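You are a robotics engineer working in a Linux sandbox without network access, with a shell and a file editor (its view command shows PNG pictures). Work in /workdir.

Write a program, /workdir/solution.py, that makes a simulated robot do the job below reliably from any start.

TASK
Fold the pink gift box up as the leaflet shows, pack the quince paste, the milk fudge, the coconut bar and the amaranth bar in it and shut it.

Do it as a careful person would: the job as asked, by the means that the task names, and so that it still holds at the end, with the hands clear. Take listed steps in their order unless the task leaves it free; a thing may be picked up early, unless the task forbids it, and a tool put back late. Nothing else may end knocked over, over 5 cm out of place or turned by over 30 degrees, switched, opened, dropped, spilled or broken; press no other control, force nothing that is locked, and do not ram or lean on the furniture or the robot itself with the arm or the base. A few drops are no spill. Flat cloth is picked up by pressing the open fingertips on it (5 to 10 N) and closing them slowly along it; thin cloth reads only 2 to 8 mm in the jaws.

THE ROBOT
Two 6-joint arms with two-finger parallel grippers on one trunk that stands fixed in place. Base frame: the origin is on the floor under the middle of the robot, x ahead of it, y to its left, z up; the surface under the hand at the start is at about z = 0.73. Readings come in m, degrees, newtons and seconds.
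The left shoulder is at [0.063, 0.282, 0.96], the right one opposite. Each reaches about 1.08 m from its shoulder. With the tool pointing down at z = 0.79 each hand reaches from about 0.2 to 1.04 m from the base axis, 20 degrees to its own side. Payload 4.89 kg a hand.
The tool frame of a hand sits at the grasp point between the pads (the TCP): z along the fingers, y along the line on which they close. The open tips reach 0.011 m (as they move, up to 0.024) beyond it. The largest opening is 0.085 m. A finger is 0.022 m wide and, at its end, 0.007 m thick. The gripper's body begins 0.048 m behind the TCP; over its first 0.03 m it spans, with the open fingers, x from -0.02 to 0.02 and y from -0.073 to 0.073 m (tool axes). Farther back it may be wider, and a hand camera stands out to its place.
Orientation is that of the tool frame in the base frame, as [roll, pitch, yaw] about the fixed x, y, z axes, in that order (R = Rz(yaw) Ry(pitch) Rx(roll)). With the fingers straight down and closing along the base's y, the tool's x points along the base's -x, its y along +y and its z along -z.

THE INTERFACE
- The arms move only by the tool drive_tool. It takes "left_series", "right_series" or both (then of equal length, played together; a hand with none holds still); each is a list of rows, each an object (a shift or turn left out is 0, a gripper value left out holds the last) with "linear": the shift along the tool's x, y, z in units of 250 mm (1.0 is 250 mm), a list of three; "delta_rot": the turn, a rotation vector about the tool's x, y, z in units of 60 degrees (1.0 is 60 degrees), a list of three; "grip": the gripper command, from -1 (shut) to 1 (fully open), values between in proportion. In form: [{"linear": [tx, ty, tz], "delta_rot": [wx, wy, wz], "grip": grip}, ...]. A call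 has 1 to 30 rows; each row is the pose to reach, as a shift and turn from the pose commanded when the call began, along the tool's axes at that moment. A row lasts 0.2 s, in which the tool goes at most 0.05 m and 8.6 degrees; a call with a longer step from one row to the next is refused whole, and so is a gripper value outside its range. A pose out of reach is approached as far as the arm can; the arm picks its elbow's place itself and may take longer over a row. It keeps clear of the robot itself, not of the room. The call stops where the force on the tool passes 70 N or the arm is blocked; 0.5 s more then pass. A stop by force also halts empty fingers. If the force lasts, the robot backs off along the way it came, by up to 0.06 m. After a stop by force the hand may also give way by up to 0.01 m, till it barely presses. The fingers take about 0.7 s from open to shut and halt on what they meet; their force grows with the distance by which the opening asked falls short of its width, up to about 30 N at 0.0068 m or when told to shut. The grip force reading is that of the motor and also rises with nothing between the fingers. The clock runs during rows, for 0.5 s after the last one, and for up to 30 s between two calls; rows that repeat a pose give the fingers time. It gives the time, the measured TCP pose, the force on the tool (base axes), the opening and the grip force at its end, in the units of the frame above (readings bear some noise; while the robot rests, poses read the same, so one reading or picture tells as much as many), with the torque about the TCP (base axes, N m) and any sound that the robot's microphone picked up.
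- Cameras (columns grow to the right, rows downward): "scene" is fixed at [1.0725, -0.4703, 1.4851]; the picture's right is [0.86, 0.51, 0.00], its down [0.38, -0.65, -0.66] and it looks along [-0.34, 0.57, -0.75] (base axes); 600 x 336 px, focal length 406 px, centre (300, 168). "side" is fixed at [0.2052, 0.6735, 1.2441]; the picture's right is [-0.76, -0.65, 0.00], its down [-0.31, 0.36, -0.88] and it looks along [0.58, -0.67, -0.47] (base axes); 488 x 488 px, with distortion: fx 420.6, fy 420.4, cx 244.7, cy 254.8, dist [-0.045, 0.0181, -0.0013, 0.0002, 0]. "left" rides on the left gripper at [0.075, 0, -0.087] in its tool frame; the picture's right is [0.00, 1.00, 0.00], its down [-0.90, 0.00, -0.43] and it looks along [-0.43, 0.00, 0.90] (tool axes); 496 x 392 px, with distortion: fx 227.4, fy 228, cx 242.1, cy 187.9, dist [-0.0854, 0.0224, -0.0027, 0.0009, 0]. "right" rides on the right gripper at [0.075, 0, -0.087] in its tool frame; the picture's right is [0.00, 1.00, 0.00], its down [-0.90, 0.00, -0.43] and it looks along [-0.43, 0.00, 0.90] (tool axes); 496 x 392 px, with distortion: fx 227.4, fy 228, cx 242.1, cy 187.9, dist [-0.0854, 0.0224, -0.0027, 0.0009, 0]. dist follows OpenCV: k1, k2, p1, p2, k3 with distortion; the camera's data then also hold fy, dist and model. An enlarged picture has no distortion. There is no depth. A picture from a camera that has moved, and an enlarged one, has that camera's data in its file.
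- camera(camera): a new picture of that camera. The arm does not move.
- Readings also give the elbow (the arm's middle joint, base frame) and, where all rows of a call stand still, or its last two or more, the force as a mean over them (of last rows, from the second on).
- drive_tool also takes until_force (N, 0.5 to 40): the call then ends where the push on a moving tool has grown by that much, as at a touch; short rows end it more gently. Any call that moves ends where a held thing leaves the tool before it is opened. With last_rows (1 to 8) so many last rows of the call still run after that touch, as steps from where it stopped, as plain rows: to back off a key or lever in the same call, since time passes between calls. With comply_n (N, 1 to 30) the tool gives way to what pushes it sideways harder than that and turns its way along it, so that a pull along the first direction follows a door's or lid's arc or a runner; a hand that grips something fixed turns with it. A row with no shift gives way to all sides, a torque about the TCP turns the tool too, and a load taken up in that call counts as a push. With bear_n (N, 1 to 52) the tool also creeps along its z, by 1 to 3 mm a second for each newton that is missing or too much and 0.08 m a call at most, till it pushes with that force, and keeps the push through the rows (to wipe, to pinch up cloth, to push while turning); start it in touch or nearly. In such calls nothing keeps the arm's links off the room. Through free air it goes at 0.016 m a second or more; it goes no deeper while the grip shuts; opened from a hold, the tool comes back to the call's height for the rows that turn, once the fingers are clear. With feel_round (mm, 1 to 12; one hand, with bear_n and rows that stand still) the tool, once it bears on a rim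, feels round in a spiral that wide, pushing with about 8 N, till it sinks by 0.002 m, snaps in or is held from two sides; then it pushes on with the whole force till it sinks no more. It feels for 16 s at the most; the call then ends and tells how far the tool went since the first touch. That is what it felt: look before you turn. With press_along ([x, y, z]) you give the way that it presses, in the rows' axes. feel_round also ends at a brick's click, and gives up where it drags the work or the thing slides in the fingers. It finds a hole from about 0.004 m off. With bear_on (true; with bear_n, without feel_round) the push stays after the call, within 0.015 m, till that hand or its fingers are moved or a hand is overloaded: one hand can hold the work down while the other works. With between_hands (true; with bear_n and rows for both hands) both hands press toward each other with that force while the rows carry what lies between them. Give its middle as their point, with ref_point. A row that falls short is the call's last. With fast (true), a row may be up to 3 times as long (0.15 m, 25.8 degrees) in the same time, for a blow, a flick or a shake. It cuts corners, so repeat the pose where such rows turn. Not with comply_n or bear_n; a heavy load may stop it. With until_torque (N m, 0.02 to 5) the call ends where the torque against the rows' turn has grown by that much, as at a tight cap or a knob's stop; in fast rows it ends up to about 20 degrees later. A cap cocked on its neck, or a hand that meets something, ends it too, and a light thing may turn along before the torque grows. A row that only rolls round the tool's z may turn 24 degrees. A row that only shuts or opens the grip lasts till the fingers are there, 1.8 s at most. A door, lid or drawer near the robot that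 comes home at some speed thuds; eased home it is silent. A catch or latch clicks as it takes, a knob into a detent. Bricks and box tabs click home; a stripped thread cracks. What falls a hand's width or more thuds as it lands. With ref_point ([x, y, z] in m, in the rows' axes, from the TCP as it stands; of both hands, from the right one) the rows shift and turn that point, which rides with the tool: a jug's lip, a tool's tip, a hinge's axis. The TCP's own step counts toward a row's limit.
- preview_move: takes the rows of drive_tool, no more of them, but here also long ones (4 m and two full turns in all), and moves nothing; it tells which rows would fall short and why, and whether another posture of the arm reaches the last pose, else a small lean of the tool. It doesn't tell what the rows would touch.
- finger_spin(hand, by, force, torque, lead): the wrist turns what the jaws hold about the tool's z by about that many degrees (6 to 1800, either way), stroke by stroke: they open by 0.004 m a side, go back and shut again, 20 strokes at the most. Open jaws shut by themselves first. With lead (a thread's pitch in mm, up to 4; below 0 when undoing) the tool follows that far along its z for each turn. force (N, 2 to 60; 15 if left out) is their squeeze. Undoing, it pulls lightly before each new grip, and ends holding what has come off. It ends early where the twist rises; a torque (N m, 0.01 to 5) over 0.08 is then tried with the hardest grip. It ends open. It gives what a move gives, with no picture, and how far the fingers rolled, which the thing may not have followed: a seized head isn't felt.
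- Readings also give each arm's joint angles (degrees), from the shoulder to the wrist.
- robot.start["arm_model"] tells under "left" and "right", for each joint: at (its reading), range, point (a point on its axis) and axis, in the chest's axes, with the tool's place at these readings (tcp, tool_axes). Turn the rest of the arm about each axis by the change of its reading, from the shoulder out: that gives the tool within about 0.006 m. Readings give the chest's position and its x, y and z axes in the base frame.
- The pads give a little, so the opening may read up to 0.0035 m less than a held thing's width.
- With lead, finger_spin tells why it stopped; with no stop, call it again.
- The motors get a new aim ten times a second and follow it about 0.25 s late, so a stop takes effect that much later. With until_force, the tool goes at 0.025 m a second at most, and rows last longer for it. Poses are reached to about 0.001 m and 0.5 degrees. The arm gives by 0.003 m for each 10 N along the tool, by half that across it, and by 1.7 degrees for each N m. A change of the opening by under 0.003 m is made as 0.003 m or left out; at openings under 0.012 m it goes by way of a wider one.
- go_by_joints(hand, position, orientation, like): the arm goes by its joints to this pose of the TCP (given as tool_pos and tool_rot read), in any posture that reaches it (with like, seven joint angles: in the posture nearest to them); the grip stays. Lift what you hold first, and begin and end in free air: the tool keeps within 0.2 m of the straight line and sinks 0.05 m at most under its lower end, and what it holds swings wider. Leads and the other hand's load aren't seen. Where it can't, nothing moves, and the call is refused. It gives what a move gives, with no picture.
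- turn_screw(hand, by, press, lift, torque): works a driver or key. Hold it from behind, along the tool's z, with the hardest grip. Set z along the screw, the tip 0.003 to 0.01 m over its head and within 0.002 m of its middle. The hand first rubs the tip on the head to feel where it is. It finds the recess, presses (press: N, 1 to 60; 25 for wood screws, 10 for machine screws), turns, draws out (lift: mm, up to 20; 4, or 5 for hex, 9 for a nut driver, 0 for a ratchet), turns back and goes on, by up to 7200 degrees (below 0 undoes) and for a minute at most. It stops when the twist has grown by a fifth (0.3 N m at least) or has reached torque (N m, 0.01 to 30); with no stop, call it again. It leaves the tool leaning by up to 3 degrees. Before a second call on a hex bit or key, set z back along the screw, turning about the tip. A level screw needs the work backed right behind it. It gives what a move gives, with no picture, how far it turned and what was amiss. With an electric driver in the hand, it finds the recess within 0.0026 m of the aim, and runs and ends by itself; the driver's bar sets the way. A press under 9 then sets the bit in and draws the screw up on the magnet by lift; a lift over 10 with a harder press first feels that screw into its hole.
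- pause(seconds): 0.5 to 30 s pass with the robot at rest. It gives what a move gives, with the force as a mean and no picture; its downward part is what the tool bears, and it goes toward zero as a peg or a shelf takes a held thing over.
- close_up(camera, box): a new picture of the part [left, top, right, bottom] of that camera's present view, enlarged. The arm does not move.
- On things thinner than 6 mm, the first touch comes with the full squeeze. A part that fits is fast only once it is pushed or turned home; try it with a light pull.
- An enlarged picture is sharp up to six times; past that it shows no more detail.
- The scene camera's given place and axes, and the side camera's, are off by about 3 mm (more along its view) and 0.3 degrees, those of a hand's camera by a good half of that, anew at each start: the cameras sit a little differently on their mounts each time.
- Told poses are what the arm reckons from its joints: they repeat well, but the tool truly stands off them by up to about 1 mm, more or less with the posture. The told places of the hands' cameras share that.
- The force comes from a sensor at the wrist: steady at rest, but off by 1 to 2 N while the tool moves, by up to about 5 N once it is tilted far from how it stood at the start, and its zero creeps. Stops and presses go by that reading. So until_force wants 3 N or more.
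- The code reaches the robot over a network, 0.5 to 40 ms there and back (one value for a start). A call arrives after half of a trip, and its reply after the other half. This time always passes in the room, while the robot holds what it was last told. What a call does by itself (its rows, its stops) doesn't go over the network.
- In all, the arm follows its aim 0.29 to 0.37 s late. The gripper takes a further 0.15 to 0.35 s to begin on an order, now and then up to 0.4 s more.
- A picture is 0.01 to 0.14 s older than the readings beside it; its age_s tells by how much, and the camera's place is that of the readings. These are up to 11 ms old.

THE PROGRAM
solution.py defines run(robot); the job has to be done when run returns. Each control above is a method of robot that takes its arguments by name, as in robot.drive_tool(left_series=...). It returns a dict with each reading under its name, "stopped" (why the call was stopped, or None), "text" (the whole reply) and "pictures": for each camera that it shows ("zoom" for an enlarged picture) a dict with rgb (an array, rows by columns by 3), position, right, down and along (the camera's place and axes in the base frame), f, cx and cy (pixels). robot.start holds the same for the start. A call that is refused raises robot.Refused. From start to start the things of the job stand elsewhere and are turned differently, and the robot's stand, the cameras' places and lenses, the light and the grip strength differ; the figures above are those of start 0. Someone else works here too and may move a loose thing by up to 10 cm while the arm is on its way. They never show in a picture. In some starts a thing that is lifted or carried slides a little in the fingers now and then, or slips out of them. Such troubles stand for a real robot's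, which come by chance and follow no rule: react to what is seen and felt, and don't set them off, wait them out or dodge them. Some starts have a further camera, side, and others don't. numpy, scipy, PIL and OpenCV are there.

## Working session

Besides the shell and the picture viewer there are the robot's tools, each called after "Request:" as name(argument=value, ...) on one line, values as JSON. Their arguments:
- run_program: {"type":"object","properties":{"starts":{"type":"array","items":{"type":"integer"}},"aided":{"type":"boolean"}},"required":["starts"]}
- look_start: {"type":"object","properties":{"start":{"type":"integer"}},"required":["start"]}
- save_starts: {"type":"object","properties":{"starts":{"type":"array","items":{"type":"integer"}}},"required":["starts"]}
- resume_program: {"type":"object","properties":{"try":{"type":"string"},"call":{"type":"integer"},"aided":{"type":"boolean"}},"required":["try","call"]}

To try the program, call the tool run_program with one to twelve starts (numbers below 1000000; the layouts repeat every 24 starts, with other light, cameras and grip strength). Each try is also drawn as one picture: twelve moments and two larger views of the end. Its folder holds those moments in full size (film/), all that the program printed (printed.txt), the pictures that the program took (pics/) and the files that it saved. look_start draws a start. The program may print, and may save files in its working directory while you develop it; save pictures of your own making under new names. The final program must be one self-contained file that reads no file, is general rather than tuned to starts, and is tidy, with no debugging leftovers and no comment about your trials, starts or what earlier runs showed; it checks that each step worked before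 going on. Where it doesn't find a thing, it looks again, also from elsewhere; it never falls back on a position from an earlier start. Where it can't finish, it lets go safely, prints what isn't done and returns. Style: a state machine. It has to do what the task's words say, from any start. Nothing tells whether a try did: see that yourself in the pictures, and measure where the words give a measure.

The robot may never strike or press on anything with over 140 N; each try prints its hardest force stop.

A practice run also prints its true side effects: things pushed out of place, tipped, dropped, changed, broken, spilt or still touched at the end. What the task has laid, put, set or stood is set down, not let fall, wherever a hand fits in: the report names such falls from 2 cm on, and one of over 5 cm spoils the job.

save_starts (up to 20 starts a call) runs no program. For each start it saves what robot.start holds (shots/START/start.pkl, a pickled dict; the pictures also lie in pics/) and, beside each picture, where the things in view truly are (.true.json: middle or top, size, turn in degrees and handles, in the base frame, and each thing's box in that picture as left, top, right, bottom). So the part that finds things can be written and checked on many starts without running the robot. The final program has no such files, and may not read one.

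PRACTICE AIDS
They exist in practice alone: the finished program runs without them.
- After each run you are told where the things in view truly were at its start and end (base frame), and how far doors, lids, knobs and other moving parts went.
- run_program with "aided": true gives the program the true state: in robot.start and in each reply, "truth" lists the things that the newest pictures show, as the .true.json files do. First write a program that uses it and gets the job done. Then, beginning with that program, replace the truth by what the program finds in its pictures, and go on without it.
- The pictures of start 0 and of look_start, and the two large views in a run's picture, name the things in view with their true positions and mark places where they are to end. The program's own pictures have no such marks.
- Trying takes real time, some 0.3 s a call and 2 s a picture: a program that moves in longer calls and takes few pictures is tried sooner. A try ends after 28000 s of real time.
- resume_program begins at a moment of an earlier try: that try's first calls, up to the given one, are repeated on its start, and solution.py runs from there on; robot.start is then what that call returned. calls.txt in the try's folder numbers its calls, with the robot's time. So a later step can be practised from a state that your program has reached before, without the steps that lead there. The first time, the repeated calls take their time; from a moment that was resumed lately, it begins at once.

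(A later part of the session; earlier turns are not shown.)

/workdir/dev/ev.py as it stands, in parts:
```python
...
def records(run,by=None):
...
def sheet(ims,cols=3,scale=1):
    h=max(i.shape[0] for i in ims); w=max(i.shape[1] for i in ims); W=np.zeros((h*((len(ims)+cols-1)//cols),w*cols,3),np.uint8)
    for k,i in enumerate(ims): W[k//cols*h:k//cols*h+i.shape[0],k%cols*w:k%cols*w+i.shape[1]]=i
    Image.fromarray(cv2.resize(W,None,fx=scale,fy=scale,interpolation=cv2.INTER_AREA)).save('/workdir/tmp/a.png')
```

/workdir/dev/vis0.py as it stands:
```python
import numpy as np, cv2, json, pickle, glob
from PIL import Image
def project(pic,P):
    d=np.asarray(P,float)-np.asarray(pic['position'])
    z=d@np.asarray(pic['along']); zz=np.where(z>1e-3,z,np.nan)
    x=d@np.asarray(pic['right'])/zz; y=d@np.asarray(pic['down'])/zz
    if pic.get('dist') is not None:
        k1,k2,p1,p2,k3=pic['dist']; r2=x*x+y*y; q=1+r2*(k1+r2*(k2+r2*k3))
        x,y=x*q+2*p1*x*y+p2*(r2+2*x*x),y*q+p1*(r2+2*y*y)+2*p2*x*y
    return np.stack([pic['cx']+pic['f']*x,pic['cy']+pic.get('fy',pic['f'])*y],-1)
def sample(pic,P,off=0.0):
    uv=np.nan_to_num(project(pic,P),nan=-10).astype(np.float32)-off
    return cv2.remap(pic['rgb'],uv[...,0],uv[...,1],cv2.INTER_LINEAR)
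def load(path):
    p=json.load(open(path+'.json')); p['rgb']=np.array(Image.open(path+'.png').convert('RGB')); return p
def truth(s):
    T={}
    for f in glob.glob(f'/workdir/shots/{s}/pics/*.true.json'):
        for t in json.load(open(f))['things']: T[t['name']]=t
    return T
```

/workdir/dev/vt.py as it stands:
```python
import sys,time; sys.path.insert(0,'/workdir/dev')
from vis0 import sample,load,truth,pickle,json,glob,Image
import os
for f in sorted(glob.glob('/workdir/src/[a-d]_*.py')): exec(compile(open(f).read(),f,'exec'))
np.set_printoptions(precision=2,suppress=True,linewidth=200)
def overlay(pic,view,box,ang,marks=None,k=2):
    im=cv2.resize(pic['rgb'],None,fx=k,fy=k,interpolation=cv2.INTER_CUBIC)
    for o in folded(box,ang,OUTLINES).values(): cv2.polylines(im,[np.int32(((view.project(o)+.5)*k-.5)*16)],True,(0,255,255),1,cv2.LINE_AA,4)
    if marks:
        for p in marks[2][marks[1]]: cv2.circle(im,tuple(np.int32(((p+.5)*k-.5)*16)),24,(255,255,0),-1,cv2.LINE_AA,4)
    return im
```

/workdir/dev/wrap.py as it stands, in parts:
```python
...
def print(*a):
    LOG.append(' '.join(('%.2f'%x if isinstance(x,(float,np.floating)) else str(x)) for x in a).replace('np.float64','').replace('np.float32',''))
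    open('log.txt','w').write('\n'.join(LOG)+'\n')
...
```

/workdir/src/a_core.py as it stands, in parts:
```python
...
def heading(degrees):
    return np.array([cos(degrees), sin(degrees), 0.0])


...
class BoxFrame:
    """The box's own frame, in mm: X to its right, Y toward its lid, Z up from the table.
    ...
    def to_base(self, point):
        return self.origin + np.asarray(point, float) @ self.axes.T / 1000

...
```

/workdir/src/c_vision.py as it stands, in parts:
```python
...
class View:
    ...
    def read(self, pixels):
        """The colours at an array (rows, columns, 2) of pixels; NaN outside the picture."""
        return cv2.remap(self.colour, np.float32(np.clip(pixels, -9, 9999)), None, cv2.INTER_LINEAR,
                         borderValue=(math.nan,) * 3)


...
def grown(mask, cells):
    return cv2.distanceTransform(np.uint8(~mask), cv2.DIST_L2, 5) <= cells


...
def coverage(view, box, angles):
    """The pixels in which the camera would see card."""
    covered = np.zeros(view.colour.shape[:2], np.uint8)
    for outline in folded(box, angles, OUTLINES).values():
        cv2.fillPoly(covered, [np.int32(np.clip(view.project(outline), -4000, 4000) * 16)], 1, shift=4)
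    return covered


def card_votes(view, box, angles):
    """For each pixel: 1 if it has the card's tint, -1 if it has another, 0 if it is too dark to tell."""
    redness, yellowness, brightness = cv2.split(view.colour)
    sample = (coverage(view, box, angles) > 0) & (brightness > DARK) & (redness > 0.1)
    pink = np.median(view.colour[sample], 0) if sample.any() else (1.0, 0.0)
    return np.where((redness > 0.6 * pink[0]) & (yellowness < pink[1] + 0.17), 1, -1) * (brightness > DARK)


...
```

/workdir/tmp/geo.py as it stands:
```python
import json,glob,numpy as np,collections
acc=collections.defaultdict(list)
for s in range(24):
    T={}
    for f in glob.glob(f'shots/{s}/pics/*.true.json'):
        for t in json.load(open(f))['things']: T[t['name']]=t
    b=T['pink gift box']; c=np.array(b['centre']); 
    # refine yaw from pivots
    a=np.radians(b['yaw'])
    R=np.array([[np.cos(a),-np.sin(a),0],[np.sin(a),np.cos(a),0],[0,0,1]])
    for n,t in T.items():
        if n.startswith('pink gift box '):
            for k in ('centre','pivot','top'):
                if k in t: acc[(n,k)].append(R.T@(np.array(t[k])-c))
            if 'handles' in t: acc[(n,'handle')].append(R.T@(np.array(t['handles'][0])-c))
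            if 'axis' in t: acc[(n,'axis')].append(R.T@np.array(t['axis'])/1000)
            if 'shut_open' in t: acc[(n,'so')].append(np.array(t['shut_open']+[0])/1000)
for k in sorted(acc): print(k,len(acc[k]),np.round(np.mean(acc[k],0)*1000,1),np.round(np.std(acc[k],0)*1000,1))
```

View /workdir/tmp/a.png

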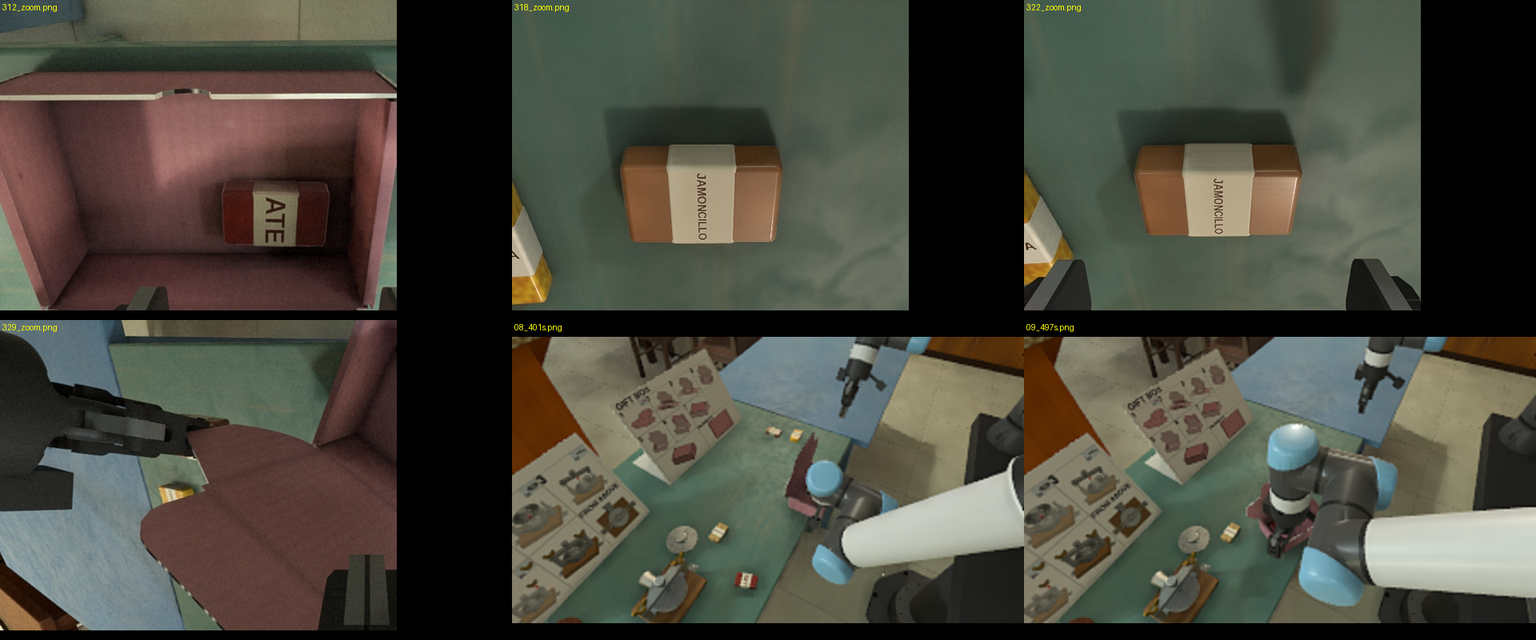

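```bash
cd /workdir; cat dev/chk.py; for s in 3 12 4 5; do echo == $s; grep -v -E "SURVEY|DRAG|click|pinch_" runs/048_start$s/log.txt | cut -c1-170; done
```

```text
"""dry run of the fold motions against the offline geometry: chk.py [limit] [x_e y_e dy]"""
import sys,glob,traceback; sys.path.insert(0,'/workdir/dev')
import geo, numpy as np
from scipy.spatial.transform import Rotation as Rot
for f in sorted(glob.glob('/workdir/src/[a-e]_*.py')): exec(compile(open(f).read(),f,'exec'))
LIM=float(sys.argv[1]) if len(sys.argv)>1 else 6
XE,YE,DY=map(float,sys.argv[2:5]) if len(sys.argv)>4 else (570,-339,335)
CARDCHK=len(sys.argv)<=4
def world(Q):
    """distance of base points (mm) from the furniture"""
    b=lambda lo,hi:geo.sdist(Q,np.array(lo,float),np.array(hi,float))
    return {'table':b((XE,YE,600),(XE+700,YE+1000,730)),'blue':b((XE-75,YE-900,650),(XE+700,YE,731)),'mill':b((XE+160,YE+720,700),(XE+300,YE+900,850)),
     'disc':b((XE+255,YE+615,700),(XE+345,YE+705,755)),'leaf':((XE+410-Q[:,0])*0.87+(Q[:,2]-730)*0.5)}
LOW=[]
class Fake:
    def __init__(s):
        s.p={'left':np.array([.6,.3,1.05]),'right':np.array([.6,-.3,1.05])}; s.R={h:attitude(0,0,180) for h in s.p}; s.w={h:0. for h in s.p}; s.t=0
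        s.ang={}; s.active=(); s.box=None; s.q={h:None for h in s.p}; s.start=s.read(); s.n=0; s.links={}
    def read(s):
        r={'time':s.t,'stopped':None,'text':'','pictures':{}}
        for h in s.p: r.update({h+'_tool_pos':s.p[h].copy(),h+'_tool_rot':Rot.from_matrix(s.R[h]).as_euler('xyz',degrees=True),h+'_ft_force':[0,0,0],h+'_ft_torque':[0,0,0],h+'_gripper_width':s.w[h]/1000,h+'_grip_force':0})
        return r
    def tool(s,h):
        B=turn(UP,s.box.yaw); R=B.T@s.R[h]
        return (B.T@(s.p[h]-s.box.origin)*1000+R[:,2]*geo.reach(s.w[h]),R,s.w[h])
    def drive_tool(s,**kw):
        s.n+=1; ser={h:kw[h+'_series'] for h in s.p if h+'_series' in kw}; p0=dict(s.p);R0=dict(s.R); worst={}
        F=geo.frames(s.ang); C={n:(geo.samples(n)@F[n][0].T+F[n][1])[::2] for n in geo.PAN if n not in s.active and np.abs(F[n][0]-np.eye(3)).max()>1e-6}
        def note(k,v,i):
            if v<worst.get(k,(1e9,))[0]: worst[k]=(v,i)
        N=len(next(iter(ser.values())))
        for i in range(N):
            pa=dict(s.p);Ra=dict(s.R); pb={};Rb={}
            for h,rows in ser.items():
                row=rows[i]; pb[h]=p0[h]+R0[h]@np.array(row['linear'])*0.25; Rb[h]=R0[h]@Rot.from_rotvec(np.array(row['delta_rot'])*60,degrees=True).as_matrix()
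                if 'grip' in row: s.w[h]=(row['grip']+1)*42.5
            k=max(1,int(max(np.linalg.norm(pb[h]-pa[h]) for h in ser)/0.012)) if CARDCHK else 1
            for j in range(1,k+1):
                for h in ser: s.p[h]=pa[h]+(pb[h]-pa[h])*j/k; s.R[h]=Ra[h]@Rot.from_rotvec(Rot.from_matrix(Ra[h].T@Rb[h]).as_rotvec()*j/k).as_matrix()
                for h in ser:
                    tip,R,w=s.tool(h); G=geo.gboxes(w)
                    if CARDCHK:
                      for n,P in C.items():
                        Q=(P-tip)@R
                        if np.abs(Q[:,:2]).max(1).min()>120: continue
                        for g,lo,hi in G: note((h[0],n),geo.sdist(Q,lo,hi).min()-0.8,(i,g))
                    for g,P in geo.gpts(w):
                        Q=s.box.facing(1).to_base(P@R.T+tip)*1000
                        if j==k: LOW.append(np.c_[Q[Q[:,2]<730+60]-(XE+21,YE+DY,730),np.full((Q[:,2]<730+60).sum(),s.n)])
                        for n,d in world(Q).items():
                            if not(n=='table' and g in('pad','sup') and d.min()>0): note((h[0],n),d.min()-(0 if n=='table' else 10),(i,g))
            if CARDCHK: b=geo.between(s.tool('left'),s.tool('right')); note(('both',''),b[0]-6,(i,b[1],b[2]))
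            for h in ser:
                q=geo.ARM[h].ik(s.p[h],s.R[h],s.q[h])
                if q is None: note((h[0],'IK'),-1,(i,)); continue
                s.q[h]=q; P=geo.ARM[h].fk(q)[2]*1000; ax=s.p[h]*1000+s.R[h][:,2]*((P[4]-s.p[h]*1000)@s.R[h][:,2])
                note((h[0],'limit'),min((q-geo.ARM[h].rng[:,0]).min(),(geo.ARM[h].rng[:,1]-q).min()),(i,int(np.minimum(q-geo.ARM[h].rng[:,0],geo.ARM[h].rng[:,1]-q).argmin())))
                note((h[0],'sing'),abs(np.sin(np.radians(q[4])))*57-10,(i,))
                s.links[h]=L=np.vstack([np.linspace(a,b,6) for a,b in((P[2],P[3]),(P[3],P[4]),(P[4],ax))])
                for n,d in world(L).items(): note((h[0],'arm-'+n),d.min()-58-10,(i,int(d.argmin())))
                if C: note((h[0],'arm-card'),np.linalg.norm(s.box.facing(1).from_base(L/1000)[:,None]-np.vstack(list(C.values()))[::9],axis=2).min()-58,(i,))
            if len(s.links)==2: note(('arms',''),np.linalg.norm(s.links['left'][:,None]-s.links['right'],axis=2).min()-116-10,(i,))
        s.t+=0.2*N+0.5
        bad=[f"{k[0]}:{k[1]} {v[0]:.0f}{v[1]}" for k,v in worst.items() if v[0]<LIM]
        if bad:
            fr=[f for f in traceback.extract_stack() if '/src/' in f.filename and f.name not in('move','fly','grip','bear','run')]
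            print(f"{s.n} {'/'.join(f'{f.name}:{f.lineno}' for f in fr)} N={N}",'; '.join(bad).replace("'",''))
        return s.read()
    def pause(s,seconds): s.t+=seconds; return s.read()
fake=Fake(); a=Arms(fake); fake.box=b=BoxFrame(((XE+21)/1000,(YE+DY)/1000,.73),-90); L=b.facing(-1)
def st(bb,*active,**ang):
    m=lambda n:n.replace('*','R' if bb.side>0 else 'L').replace('_','R' if bb.side>0 else 'L')
    fake.active=[m(n) for n in active]; fake.ang.update({m(k):v for k,v in ang.items()})
def look(bb): a.fly({bb.worker:[bb.tips((190,10,180),(33,0,-90))]})
exec(open('/workdir/dev/seq.py').read())
print('calls',fake.n,'time',round(fake.t)); np.save('/tmp/low.npy',np.vstack(LOW))
== 3
   pick 34 mil r 34 6 w=32.8 F=3.3 ([0.847, -0.208, 0.741], 121.0) [-0. -1.]
#15 PARK 43s 699,-19,-123.2 e(-0,0,0)
#105 BACK_WALL 167s 543,-19,-90.3 e(-0,-1,0) bw=84/83 l=-16/-16
#123 FRONT_WALL 190s 543,-19,-90.3 e(-0,-0,1) fw=90/87
#132 EARS 229s 543,-19,-90.3 e(1,1,0) bw=76/77 lfe=99/94 lbe=87/86
#148 EARS 271s 543,-19,-90.3 e(1,-0,0) rfe=-9/92 rbe=87/90
#164 EARS 288s 543,-19,-90.3 e(1,-1,0) rfe=90/94
#172 SIDE_WALLS 302s 543,-19,-90.3 e(1,-1,0) bw=90/86 l=-8/-3
   ! 185 side_walls/wrap_side_wall row 14 (right hand): the held thing left the tool r:z0.761 w22.4 F1.3
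#180 SIDE_WALLS 325s 543,-19,-90.3 e(1,-1,0) row=90/? rwt=90/? riw=90/89
#195 SIDE_WALLS 359s 543,-19,-90.3 e(1,-0,0) low=90/? lwt=90/? liw=90/?
#213 SLIDE 368s 585,-21,-90.3 e(0,-0,0)
   pick 233 qui l 58 20 w=50.4 F=3.6 ([0.63, 0.257, 0.739], -114.0) [-0. -2.]
#220 PACK 392s 585,-21,-90.3 e(0,-0,0) qui [-34.  24.] 0 (array([-35.,  22.,  11.]), 0)
   pick 254 mil r 58 20 w=55.5 F=4.9 ([0.86, -0.276, 0.739], 180.0) [ 0. -2.]
#241 PACK 419s 585,-21,-90.3 e(0,-0,0) mil [36. 25.] 0 (array([36., 23., 11.]), 0)
   pick 275 coc r 58 6 w=58.8 F=9.6 ([0.697, -0.297, 0.739], -145.0) [ 0. -1.]
#262 PACK 444s 585,-21,-90.3 e(0,-0,0) coc [ 35. -16.] -3 (array([ 35., -18.,  11.]), 0)
   pick 296 ama l 58 6 w=56.4 F=5.4 ([0.713, 0.277, 0.739], -76.0) [-1. -1.]
#283 PACK 470s 585,-21,-89.9 e(0,0,-0) ama [-36. -16.] 0 (array([-37., -17.,  11.]), 0)
#308 WINGS 493s 585,-21,-89.9 e(0,-2,-0) lw=84/83
WINGS: the box has been moved
#317 RECOVER 500s 585,-21,-89.9 e(0,-2,-0)
#331 WINGS 534s 582,-21,-90.2 e(-1,-1,0) rw=84/84
WINGS: the box has been moved
#340 RECOVER 541s 582,-21,-90.2 e(-1,-1,0)
#354 FLAP 584s 579,-20,-90.3 e(1,1,0) l=0/-3 f=52/?
#366 LID 609s 579,-20,-90.3 e(1,1,-1) l=90/? f=90/?
[609s #376] end
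== 12
   pick 29 coc r 58 6 w=82.4 F=0.1 ([0.726, -0.29, 0.739], -170.0) None
#15 PARK 31s 720,50,-53.4 e(1,0,0)
PARK: the coconut bar is not where it was
#29 RECOVER 35s 720,50,-53.4 e(1,0,0)
   pick 49 coc r 34 6 w=34.0 F=3.6 ([0.726, -0.29, 0.739], -170.0) [0. 1.]
#36 PARK 62s 720,50,-53.3 e(1,0,0)
   ! 71 pick_up/close_on_sweet row 1 (right hand): the held thing left the tool r:z0.755 w55.9 F3.7
   pick 73 mil r 58 6 w=55.9 F=3.5 ([0.802, -0.273, 0.739], -148.0) [0. 0.]
#59 PARK 93s 720,50,-53.3 e(1,1,0)
   pick 96 qui l 34 6 w=29.7 F=3.6 ([0.822, 0.201, 0.741], 76.0) [-1. -0.]
#83 PARK 125s 720,50,-53.3 e(1,1,0)
#159 BACK_WALL 243s 594,-21,-89.6 e(-1,-1,1) bw=84/83 l=-16/-16
#177 FRONT_WALL 265s 594,-21,-89.6 e(0,0,2) fw=90/87
#186 EARS 305s 594,-21,-89.6 e(1,1,-0) bw=76/77 lfe=96/93 lbe=90/87
#202 EARS 346s 594,-21,-89.6 e(1,0,1) rfe=93/92 rbe=90/88
#218 SIDE_WALLS 361s 594,-21,-89.6 e(1,0,1) bw=87/86 l=0/-1
   ! 231 side_walls/wrap_side_wall row 14 (right hand): the held thing left the tool r:z0.761 w20.5 F0.8
#226 SIDE_WALLS 385s 594,-21,-89.6 e(1,0,1) row=90/? rwt=90/? riw=90/90
#241 SIDE_WALLS 418s 594,-21,-89.6 e(1,0,-0) low=90/? lwt=90/? liw=90/?
#259 SLIDE 427s 634,-21,-90.2 e(-0,2,0)
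   pick 279 qui l 58 20 w=50.0 F=3.3 ([0.734, 0.282, 0.739], 85.0) [-2. -1.]
#266 PACK 453s 634,-21,-90.2 e(-0,2,0) qui [-34.  25.] 0 (array([-35.,  23.,  11.]), 0)
   pick 300 mil r 58 20 w=55.6 F=4.1 ([0.805, -0.288, 0.739], -175.0) [-0. -1.]
#287 PACK 482s 634,-21,-90.2 e(-0,2,0) mil [36. 26.] 0 (array([37., 24., 11.]), 0)
   pick 321 coc r 58 6 w=58.1 F=7.9 ([0.705, -0.301, 0.739], -180.0) [-0.  0.]
#308 PACK 509s 634,-21,-90.2 e(-0,2,0) coc [ 35. -15.] -3 (array([ 36., -16.,  11.]), 0)
   pick 342 ama l 58 6 w=55.9 F=4.8 ([0.659, 0.338, 0.739], -87.0) [ 0. -0.]
#329 PACK 536s 634,-21,-90.3 e(-0,2,0) ama [-36. -17.] 0 (array([-37., -17.,  11.]), 0)
#354 WINGS 558s 634,-21,-90.3 e(-0,-1,0) lw=90/83
#363 WINGS 585s 634,-21,-90.3 e(-0,-2,0) rw=96/83
#374 FLAP 612s 634,-21,-90.3 e(-0,0,-1) l=6/-1 f=52/?
#384 LID 637s 634,-21,-90.3 e(1,-1,0) l=90/? f=90/?
[637s #394] end
== 4
   pick 28 mil r 58 18 w=55.7 F=3.8 ([0.954, -0.118, 0.739], -83.0) [ 1. -3.]
#15 PARK 38s 788,140,-97.0 e(1,0,0)
   pick 51 ama l 34 6 w=32.9 F=5.5 ([0.951, 0.309, 0.739], 177.0) [0. 0.]
#38 PARK 70s 788,140,-97.1 e(1,0,0)
#99 BACK_WALL 169s 645,86,-90.1 e(-0,-1,-1) bw=84/83 l=-16/-17
#117 FRONT_WALL 192s 645,86,-90.1 e(-0,0,-1) fw=90/88
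#126 EARS 234s 645,86,-90.1 e(-2,0,0) bw=76/76 rfe=99/92 rbe=90/86
#142 EARS 278s 645,86,-90.1 e(-2,1,0) lfe=90/94 lbe=87/88
#158 SIDE_WALLS 292s 645,86,-90.1 e(-2,1,0) bw=87/87 l=0/2
   ! 171 side_walls/wrap_side_wall row 14 (left hand): the held thing left the tool l:z0.762 w22.4 F0.9
#166 SIDE_WALLS 315s 645,86,-90.1 e(-1,1,0) low=90/? lwt=90/? liw=90/87
#181 SIDE_WALLS 348s 645,86,-90.1 e(-2,1,0) row=90/? rwt=90/? riw=90/?
SIDE_WALLS: the box has been moved
#199 RECOVER 354s 645,86,-90.1 e(-2,1,0)
#213 SLIDE 382s 683,85,-89.9 e(-0,2,-0)
   pick 235 qui l 58 20 w=50.3 F=4.1 ([0.665, 0.399, 0.739], -25.0) [ 0. -1.]
#222 PACK 409s 683,85,-89.9 e(-0,2,-0) qui [-35.  25.] 0 (array([-35.,  22.,  11.]), 0)
   pick 256 mil r 58 20 w=55.7 F=4.3 ([0.905, -0.144, 0.739], -90.0) [ 1. -3.]
#243 PACK 435s 683,85,-89.9 e(-0,2,-0) mil [34. 25.] 3 (array([35., 21., 11.]), 0)
   pick 277 coc r 58 6 w=58.3 F=9.7 ([0.779, -0.192, 0.739], 164.0) [ 1. -2.]
#264 PACK 462s 683,85,-89.9 e(-0,2,-0) coc [ 34. -15.] 3 (array([ 36., -18.,  11.]), 0)
   pick 298 ama l 58 6 w=56.4 F=6.6 ([0.782, 0.397, 0.739], -95.0) [-1. -1.]
#285 PACK 489s 683,84,-89.9 e(0,2,-0) ama [-35. -14.] -3 (array([-36., -17.,  11.]), 0)
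#310 WINGS 511s 683,84,-89.9 e(0,1,-0) rw=90/82
#319 WINGS 538s 683,84,-89.9 e(0,2,-0) lw=87/82
#330 FLAP 562s 683,84,-89.9 e(0,-0,-0) l=6/-1 f=52/?
#340 LID 587s 683,84,-89.9 e(-1,-1,-0) l=90/? f=90/?
[587s #350] end
== 5
   pick 28 qui l 58 6 w=50.8 F=3.6 ([0.715, 0.254, 0.739], -161.0) [-1. -1.]
#15 PARK 36s 775,-19,-19.1 e(-0,-0,0)
   pick 51 ama l 58 6 w=56.4 F=4.7 ([0.665, 0.177, 0.739], -53.0) [-1. -2.]
#38 PARK 65s 776,-19,-19.1 e(-0,-1,0)
#114 BACK_WALL 184s 643,-1,-89.0 e(-0,-1,0) bw=84/83 l=-16/-16
#132 FRONT_WALL 207s 643,-1,-89.0 e(-0,0,1) fw=90/87
#141 EARS 247s 643,-1,-89.0 e(2,0,0) bw=76/74 lfe=96/92 lbe=90/86
#157 EARS 289s 643,-1,-89.0 e(1,0,0) rfe=93/93 rbe=87/88
#173 SIDE_WALLS 303s 643,-1,-89.0 e(1,0,0) bw=87/86 l=0/-0
#181 SIDE_WALLS 327s 643,-1,-89.0 e(1,0,0) row=90/? rwt=90/91 riw=90/?
#195 SIDE_WALLS 361s 643,-1,-89.0 e(1,1,0) low=90/? lwt=90/? liw=90/?
#213 SLIDE 369s 683,-1,-90.0 e(-0,0,0)
   pick 233 qui l 58 20 w=50.8 F=3.7 ([0.692, 0.277, 0.739], -175.0) [-1. -2.]
#220 PACK 396s 683,-1,-90.0 e(-0,0,0) qui [-35.  25.] 0 (array([-36.,  22.,  11.]), 0)
   pick 254 mil r 58 20 w=55.9 F=4.1 ([0.873, -0.306, 0.739], -121.0) [ 1. -3.]
#241 PACK 421s 683,-1,-90.0 e(-0,0,0) mil [35. 24.] 0 (array([36., 21., 11.]), 0)
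   pick 275 coc r 58 6 w=58.1 F=8.9 ([0.775, -0.295, 0.739], -9.0) [ 0. -2.]
#262 PACK 446s 683,-1,-90.0 e(-0,0,0) coc [ 35. -16.] -3 (array([ 36., -19.,  11.]), 0)
   pick 296 ama l 58 6 w=55.9 F=4.7 ([0.668, 0.352, 0.739], -5.0) [-1. -1.]
#283 PACK 476s 683,-2,-90.1 e(-1,0,0) ama [-36. -15.] 0 (array([-37., -17.,  11.]), 0)
#308 WINGS 499s 683,-2,-90.1 e(-1,-2,0) lw=93/85
#317 WINGS 526s 683,-2,-90.1 e(-1,-2,0) rw=96/84
#328 FLAP 551s 683,-2,-90.1 e(-1,1,0) l=6/-0 f=52/?
#338 LID 576s 683,-2,-90.1 e(0,0,-1) l=90/? f=90/?
[576s #348] end
```

```bash
cd /workdir; cat dev/ev.py dev/ex.py; grep -n "def gboxes" -A16 dev/geo.py; cat dev/seq.py | head -50
```

```text
exec(open('/workdir/dev/vt.py').read())
def short(n): return ''.join(w[0] for w in n.split())
def tname(n): return n[14:].replace('lid wing','wing').replace('tuck flap','flap')
def records(run,by=None):
    R=json.load(open(f'{run}/looks.json')); Z=sorted(glob.glob(f'{run}/pics/*_zoom.json'),key=lambda f:int(os.path.basename(f).split('_')[0])); Z=[(f,json.load(open(f))['position']) for f in Z]
    k=len(Z)-1; out=[]
    for r in R[::-1]:
        while k>=0 and np.abs(np.array(Z[k][1])-r['position']).max()>1e-6: k-=1
        if k<0: break
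        r['file']=Z[k][0][:-5]; k-=1; out.insert(0,r)
    ang={}; box=None
    for r in out:
        r['seen']=set()
        for t in r['truth']:
            if t['name']=='pink gift box': box=BoxFrame((*t['centre'][:2],.73),t['yaw'])
            elif t['name'].startswith('pink') and 'now' in t: ang[tname(t['name'])]=t['now']; r['seen'].add(tname(t['name']))
        r['tbox']=box; r['tang']=dict(ang)
    out=[r for r in out if by is None or by in r['by'][0] or by in r['by'][1]]
    for r in out:
        r['pic']=load(r['file']); r['view']=View(r['hand'],r['pic'],np.array(r['mount'])); r['b']=r['box'] and BoxFrame(*r['box'])
    return out
def sheet(ims,cols=3,scale=1):
    h=max(i.shape[0] for i in ims); w=max(i.shape[1] for i in ims); W=np.zeros((h*((len(ims)+cols-1)//cols),w*cols,3),np.uint8)
    for k,i in enumerate(ims): W[k//cols*h:k//cols*h+i.shape[0],k%cols*w:k%cols*w+i.shape[1]]=i
    Image.fromarray(cv2.resize(W,None,fx=scale,fy=scale,interpolation=cv2.INTER_AREA)).save('/workdir/tmp/a.png')
exec(open('/workdir/dev/ev.py').read())
def exams(*runs):
    out=[]
    for run in runs:
        for r in records(run,'examine'): r['run']=run; out.append(r)
    return out
46:def gboxes(w=0):
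47-    """boxes in the tool frame, origin at the tip"""
48-    r=reach(w); h=w/2; B=[]
49-    for s in(1,-1):
50-        yy=lambda a,b:sorted((s*a,s*b))
51-        B.append(('pad',(-11,11),yy(h,h+6.5),(-37.5,0)))
52-        B.append(('sup',(-7.5,7.5),yy(h+5,h+13),(-40,-6.5)))
53-        k=w/85
54-        steps=[(-38,-44,h+2,h+26),(-44,-52,h*0.8+3,h*0.93+33),(-52,-62,h*0.6+3,h*0.75+42),(-62,-72,h*0.4+3,h*0.55+51),(-72,-82,0,h*0.35+60)]
55-        for z1,z0,y0,y1 in steps: B.append(('link',(-14,14) if z1>-45 else (-19.5,19.5),yy(y0,min(75,y1)),(z0,z1)))
56-    B.append(('knuck',(-19.5,19.5),(-63-8*k,63+8*k),(-r-75,-82)))
57-    B.append(('palm',(-30,30),(-50,50),(-r-100,-r-75)))
58-    B.append(('body',(-37.5,37.5),(-37.5,37.5),(-r-190,-r-100)))
59-    B.append(('box',(-55,-32),(-15,15),(-r-122,-r-85)))
60-    B.append(('cam',(60,100),(-20,20),(-r-120,-r-78)))
61-    B.append(('brk',(30,70),(-15,15),(-r-125,-r-105)))
62-    B.append(('wrist',(-50,50),(-50,50),(-r-300,-r-190)))
import os
if os.environ.get('M'): b,L=L,b
lift_lid(a,b); set_back_wall(a,b); st(b,back=85); look(b)
a.lift_off(b.holder); press_base(a,b,-40,2,(25,180,-90)); set_front_wall(a,b); st(b,front=85); look(b)
st(b,'front'); pinch_front_wall(a,L); st(b,front=90); a.lift_off(b.holder); a.fly({L.worker:[L.tips((90,0,110),(25,0,-90))]})
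for bb in (L,b):
    st(bb,'fear*'); set_front_ear(a,bb); st(bb,'bear*',fear_=90); set_back_ear(a,bb); st(bb,bear_=90); look(bb)
    if bb is L: st(b,'front'); pinch_front_wall(a,b); release_front_wall(a,L)
st(b,'back','lid','flap','wing*'); nudge_upright(a,b,18); st(b,back=86,lid=2); look(b)
for bb in (b,L):
    st(bb,'fear*','bear*'); wrap_side_wall(a,bb); press_side_wall(a,bb); st(bb,outer_=90,top_=90,inner_=90); look(bb)
    if bb is b: st(b,'front'); pinch_front_wall(a,L); release_front_wall(a,b)
st(b,*geo.PAN); fake.box=b=BoxFrame(b.origin+(0.043,0,0),-90,b.side); L=b.facing(-b.side); slide_box(a,L); st(b,'front',back=90,lid=0); release_front_wall(a,L)
look(b)
for bb in (L,b):
    st(bb,'flap'); pinch_flap(a,bb); st(bb,'flap','wing*'); set_wing(a,bb); st(bb,'flap',wing_=84); look(bb)
    if bb is L: release_flap(a,bb)
back_box(a,L); set_flap(a,b); st(b,flap=58)
st(b,'lid','flap','wingR','wingL'); tuck_flap(a,L,0,58); leave_back(a,L); press_lid(a,L); look(L)
```

```bash
cd /workdir; cat dev/vt.py | head -20; cat > /tmp/t.py <<'E'
exec(open('/workdir/dev/ev.py').read())
ims=[]
for run in sorted(glob.glob('runs/048_start*')):
    if run.endswith('start2'): continue
    R=records(run)
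    for i,r in enumerate(R):
        by=r['by'][0]
        if not('examine' in by or by.endswith('/pack')): continue
        nxt=R[i+1]['angles'] if i+1<len(R) else {**r['angles'],'lid':90,'flap':90}
        A=nxt; v=r['view']; b=r['b']; vote=card_votes(v,b,A)
        C=[coverage(v,BoxFrame(b.to_base((x,y,0)),b.yaw),A) for x,y in ((0,0),(16,0),(-16,0),(0,16),(0,-16))]
        s=[np.sum(vote*c) for c in C]; d=[(s[0]-x)/max(1,(c!=C[0]).sum()) for x,c in zip(s[1:],C[1:])]
        if min(d)<0.25:
            print(run[-7:],r['n'],by.split('/')[-3],r['hand'],np.round(d,2), round(s[0]/C[0].sum(),2))
            if min(d)<0.03:
                im=r['pic']['rgb'].copy(); cs,_=cv2.findContours(C[0],cv2.RETR_LIST,cv2.CHAIN_APPROX_NONE); cv2.drawContours(im,cs,-1,(0,255,0),1); ims+= [im,np.dstack([np.uint8(vote*100+128)]*3)]
sheet(ims,6,0.5)
E
python3 /tmp/t.py
```

```text
import sys,time; sys.path.insert(0,'/workdir/dev')
from vis0 import sample,load,truth,pickle,json,glob,Image
import os
for f in sorted(glob.glob('/workdir/src/[a-d]_*.py')): exec(compile(open(f).read(),f,'exec'))
np.set_printoptions(precision=2,suppress=True,linewidth=200)
def overlay(pic,view,box,ang,marks=None,k=2):
    im=cv2.resize(pic['rgb'],None,fx=k,fy=k,interpolation=cv2.INTER_CUBIC)
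    for o in folded(box,ang,OUTLINES).values(): cv2.polylines(im,[np.int32(((view.project(o)+.5)*k-.5)*16)],True,(0,255,255),1,cv2.LINE_AA,4)
    if marks:
        for p in marks[2][marks[1]]: cv2.circle(im,tuple(np.int32(((p+.5)*k-.5)*16)),24,(255,255,0),-1,cv2.LINE_AA,4)
    return im
_start0 221 side_walls right [0.8  0.15 0.72 0.42] 0.68
_start0 325 wings right [0.81 0.2  0.71 0.31] 0.44
_start0 336 wings left [0.17 0.84 0.69 0.23] 0.44
start12 259 side_walls left [0.13 0.85 0.72 0.41] 0.73
start12 363 wings left [0.09 0.85 0.69 0.15] 0.4
start12 374 wings right [0.81 0.21 0.72 0.3 ] 0.45
start17 222 side_walls right [0.77 0.16 0.7  0.2 ] 0.62
start17 244 work right [0.81 0.09 0.81 0.17] 0.68
start17 265 work left [0.09 0.82 0.82 0.18] 0.62
start17 286 work left [0.11 0.78 0.74 0.15] 0.53
start17 307 work right [0.77 0.12 0.75 0.22] 0.48
start17 326 wings right [0.82 0.11 0.69 0.29] 0.41
_start3 213 side_walls left [0.14 0.82 0.72 0.31] 0.72
_start3 235 work right [0.78 0.12 0.81 0.26] 0.7
_start3 256 work left [0.19 0.82 0.83 0.24] 0.67
_start3 277 work left [0.19 0.8  0.77 0.23] 0.59
_start3 298 work right [0.79 0.17 0.81 0.29] 0.56
_start3 317 wings left [ 0.05  0.83  0.76 -0.05] 0.37
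_start3 340 wings right [ 0.82 -0.01  0.8  -0.  ] 0.37
_start4 199 side_walls right [ 0.81 -0.05  0.69  0.14] 0.59
_start4 237 work right [0.8  0.15 0.78 0.24] 0.68
_start4 258 work left [0.14 0.83 0.81 0.28] 0.65
_start4 279 work left [0.13 0.81 0.75 0.26] 0.55
_start4 300 work right [0.8  0.16 0.75 0.25] 0.49
_start5 213 side_walls left [0.23 0.83 0.7  0.46] 0.73
_start5 317 wings left [0.15 0.84 0.71 0.25] 0.42
_start5 328 wings right [0.82 0.18 0.72 0.32] 0.46
```

```bash
cd /workdir; cat > /tmp/t.py <<'E'
exec(open('/workdir/dev/ev.py').read())
rng=np.random.default_rng(0); T=[];F=[]
def metrics(views,b,A):
    votes=[card_votes(v,b,A) for v in views]
    C=[[coverage(v,BoxFrame(b.to_base((x,y,0)),b.yaw),A) for v in views] for x,y in ((0,0),(16,0),(-16,0),(0,16),(0,-16))]
    s=[sum(np.sum(vote*c) for vote,c in zip(votes,cc)) for cc in C]; d=[(s[0]-x)/max(1,sum((c!=c0).sum() for c,c0 in zip(cc,C[0]))) for x,cc in zip(s[1:],C[1:])]
    ins=sum(((vote>0)&(c>0)).sum() for vote,c in zip(votes,C[0])); out=sum(((vote>0)&grown(c>0,30)&~grown(c>0,5)).sum() for vote,c in zip(votes,C[0]))
    return min(d),s[0]/sum(c.sum() for c in C[0]),out/max(ins,1),np.mean(d),min(d[0]+d[1],d[2]+d[3])
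for run in sorted(glob.glob('runs/048_start*')):
    if run.endswith('start2'): continue
    R=records(run)
    for i,r in enumerate(R):
        by=r['by'][0]
        if not('examine' in by or by.endswith('/pack')): continue
        A=R[i+1]['angles'] if i+1<len(R) else {**r['angles'],'lid':90,'flap':90}
        v=r['view']; b=r['b']; T.append(metrics([v],b,A))
        for dist in (15,30,60):
            F.append((dist,*metrics([v],BoxFrame(b.origin+heading(rng.uniform(0,360))*dist/1000,b.yaw+rng.normal(0,3)),A)))
T=np.array(T);F=np.array(F)
print(np.percentile(T,[0,1,5,50,95,99,100],axis=0))
for dist in (15,30,60):
    f=F[F[:,0]==dist,1:]; print(dist); print(np.percentile(f,[0,5,25,50,75,95,100],axis=0))
    print('old',np.mean((f[:,0]>0)&(f[:,1]>0)),'sum',np.mean((f[:,4]>0.35)&(f[:,1]>0)&(f[:,0]>-0.2)),'spill',np.mean((f[:,2]<0.03)&(f[:,1]>0)&(f[:,0]>-0.2)))
E
python3 /tmp/t.py
```

```text
[[-0.05  0.37  0.    0.4   0.71]
 [-0.05  0.38  0.    0.4   0.76]
 [ 0.1   0.44  0.    0.46  0.89]
 [ 0.51  0.72  0.    0.66  1.26]
 [ 0.7   0.86  0.02  0.8   1.55]
 [ 0.75  0.88  0.02  0.83  1.61]
 [ 0.79  0.88  0.02  0.86  1.62]]
15
[[-0.86  0.21  0.    0.09 -0.05]
 [-0.78  0.25  0.01  0.11  0.02]
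 [-0.65  0.42  0.04  0.17  0.16]
 [-0.51  0.55  0.07  0.24  0.27]
 [-0.25  0.67  0.11  0.34  0.51]
 [ 0.03  0.78  0.18  0.44  0.79]
 [ 0.12  0.81  0.26  0.55  0.98]]
old 0.07547169811320754 sum 0.2358490566037736 spill 0.10377358490566038
30
[[-0.96 -0.02  0.02 -0.05 -0.32]
 [-0.94  0.09  0.05 -0.02 -0.2 ]
 [-0.84  0.27  0.14  0.02 -0.08]
 [-0.77  0.37  0.19  0.07 -0.03]
 [-0.63  0.52  0.24  0.14  0.05]
 [-0.34  0.67  0.32  0.26  0.4 ]
 [ 0.03  0.81  0.48  0.39  0.48]]
old 0.009433962264150943 sum 0.02830188679245283 spill 0.0
60
[[-0.96 -0.5   0.06 -0.22 -0.6 ]
 [-0.89 -0.3   0.11 -0.14 -0.48]
 [-0.76 -0.09  0.26 -0.05 -0.19]
 [-0.68  0.09  0.32  0.   -0.09]
 [-0.58  0.28  0.39  0.04 -0.01]
 [-0.39  0.6   0.6   0.13  0.15]
 [ 0.    0.69  0.89  0.35  0.66]]
old 0.009433962264150943 sum 0.009433962264150943 spill 0.0
```

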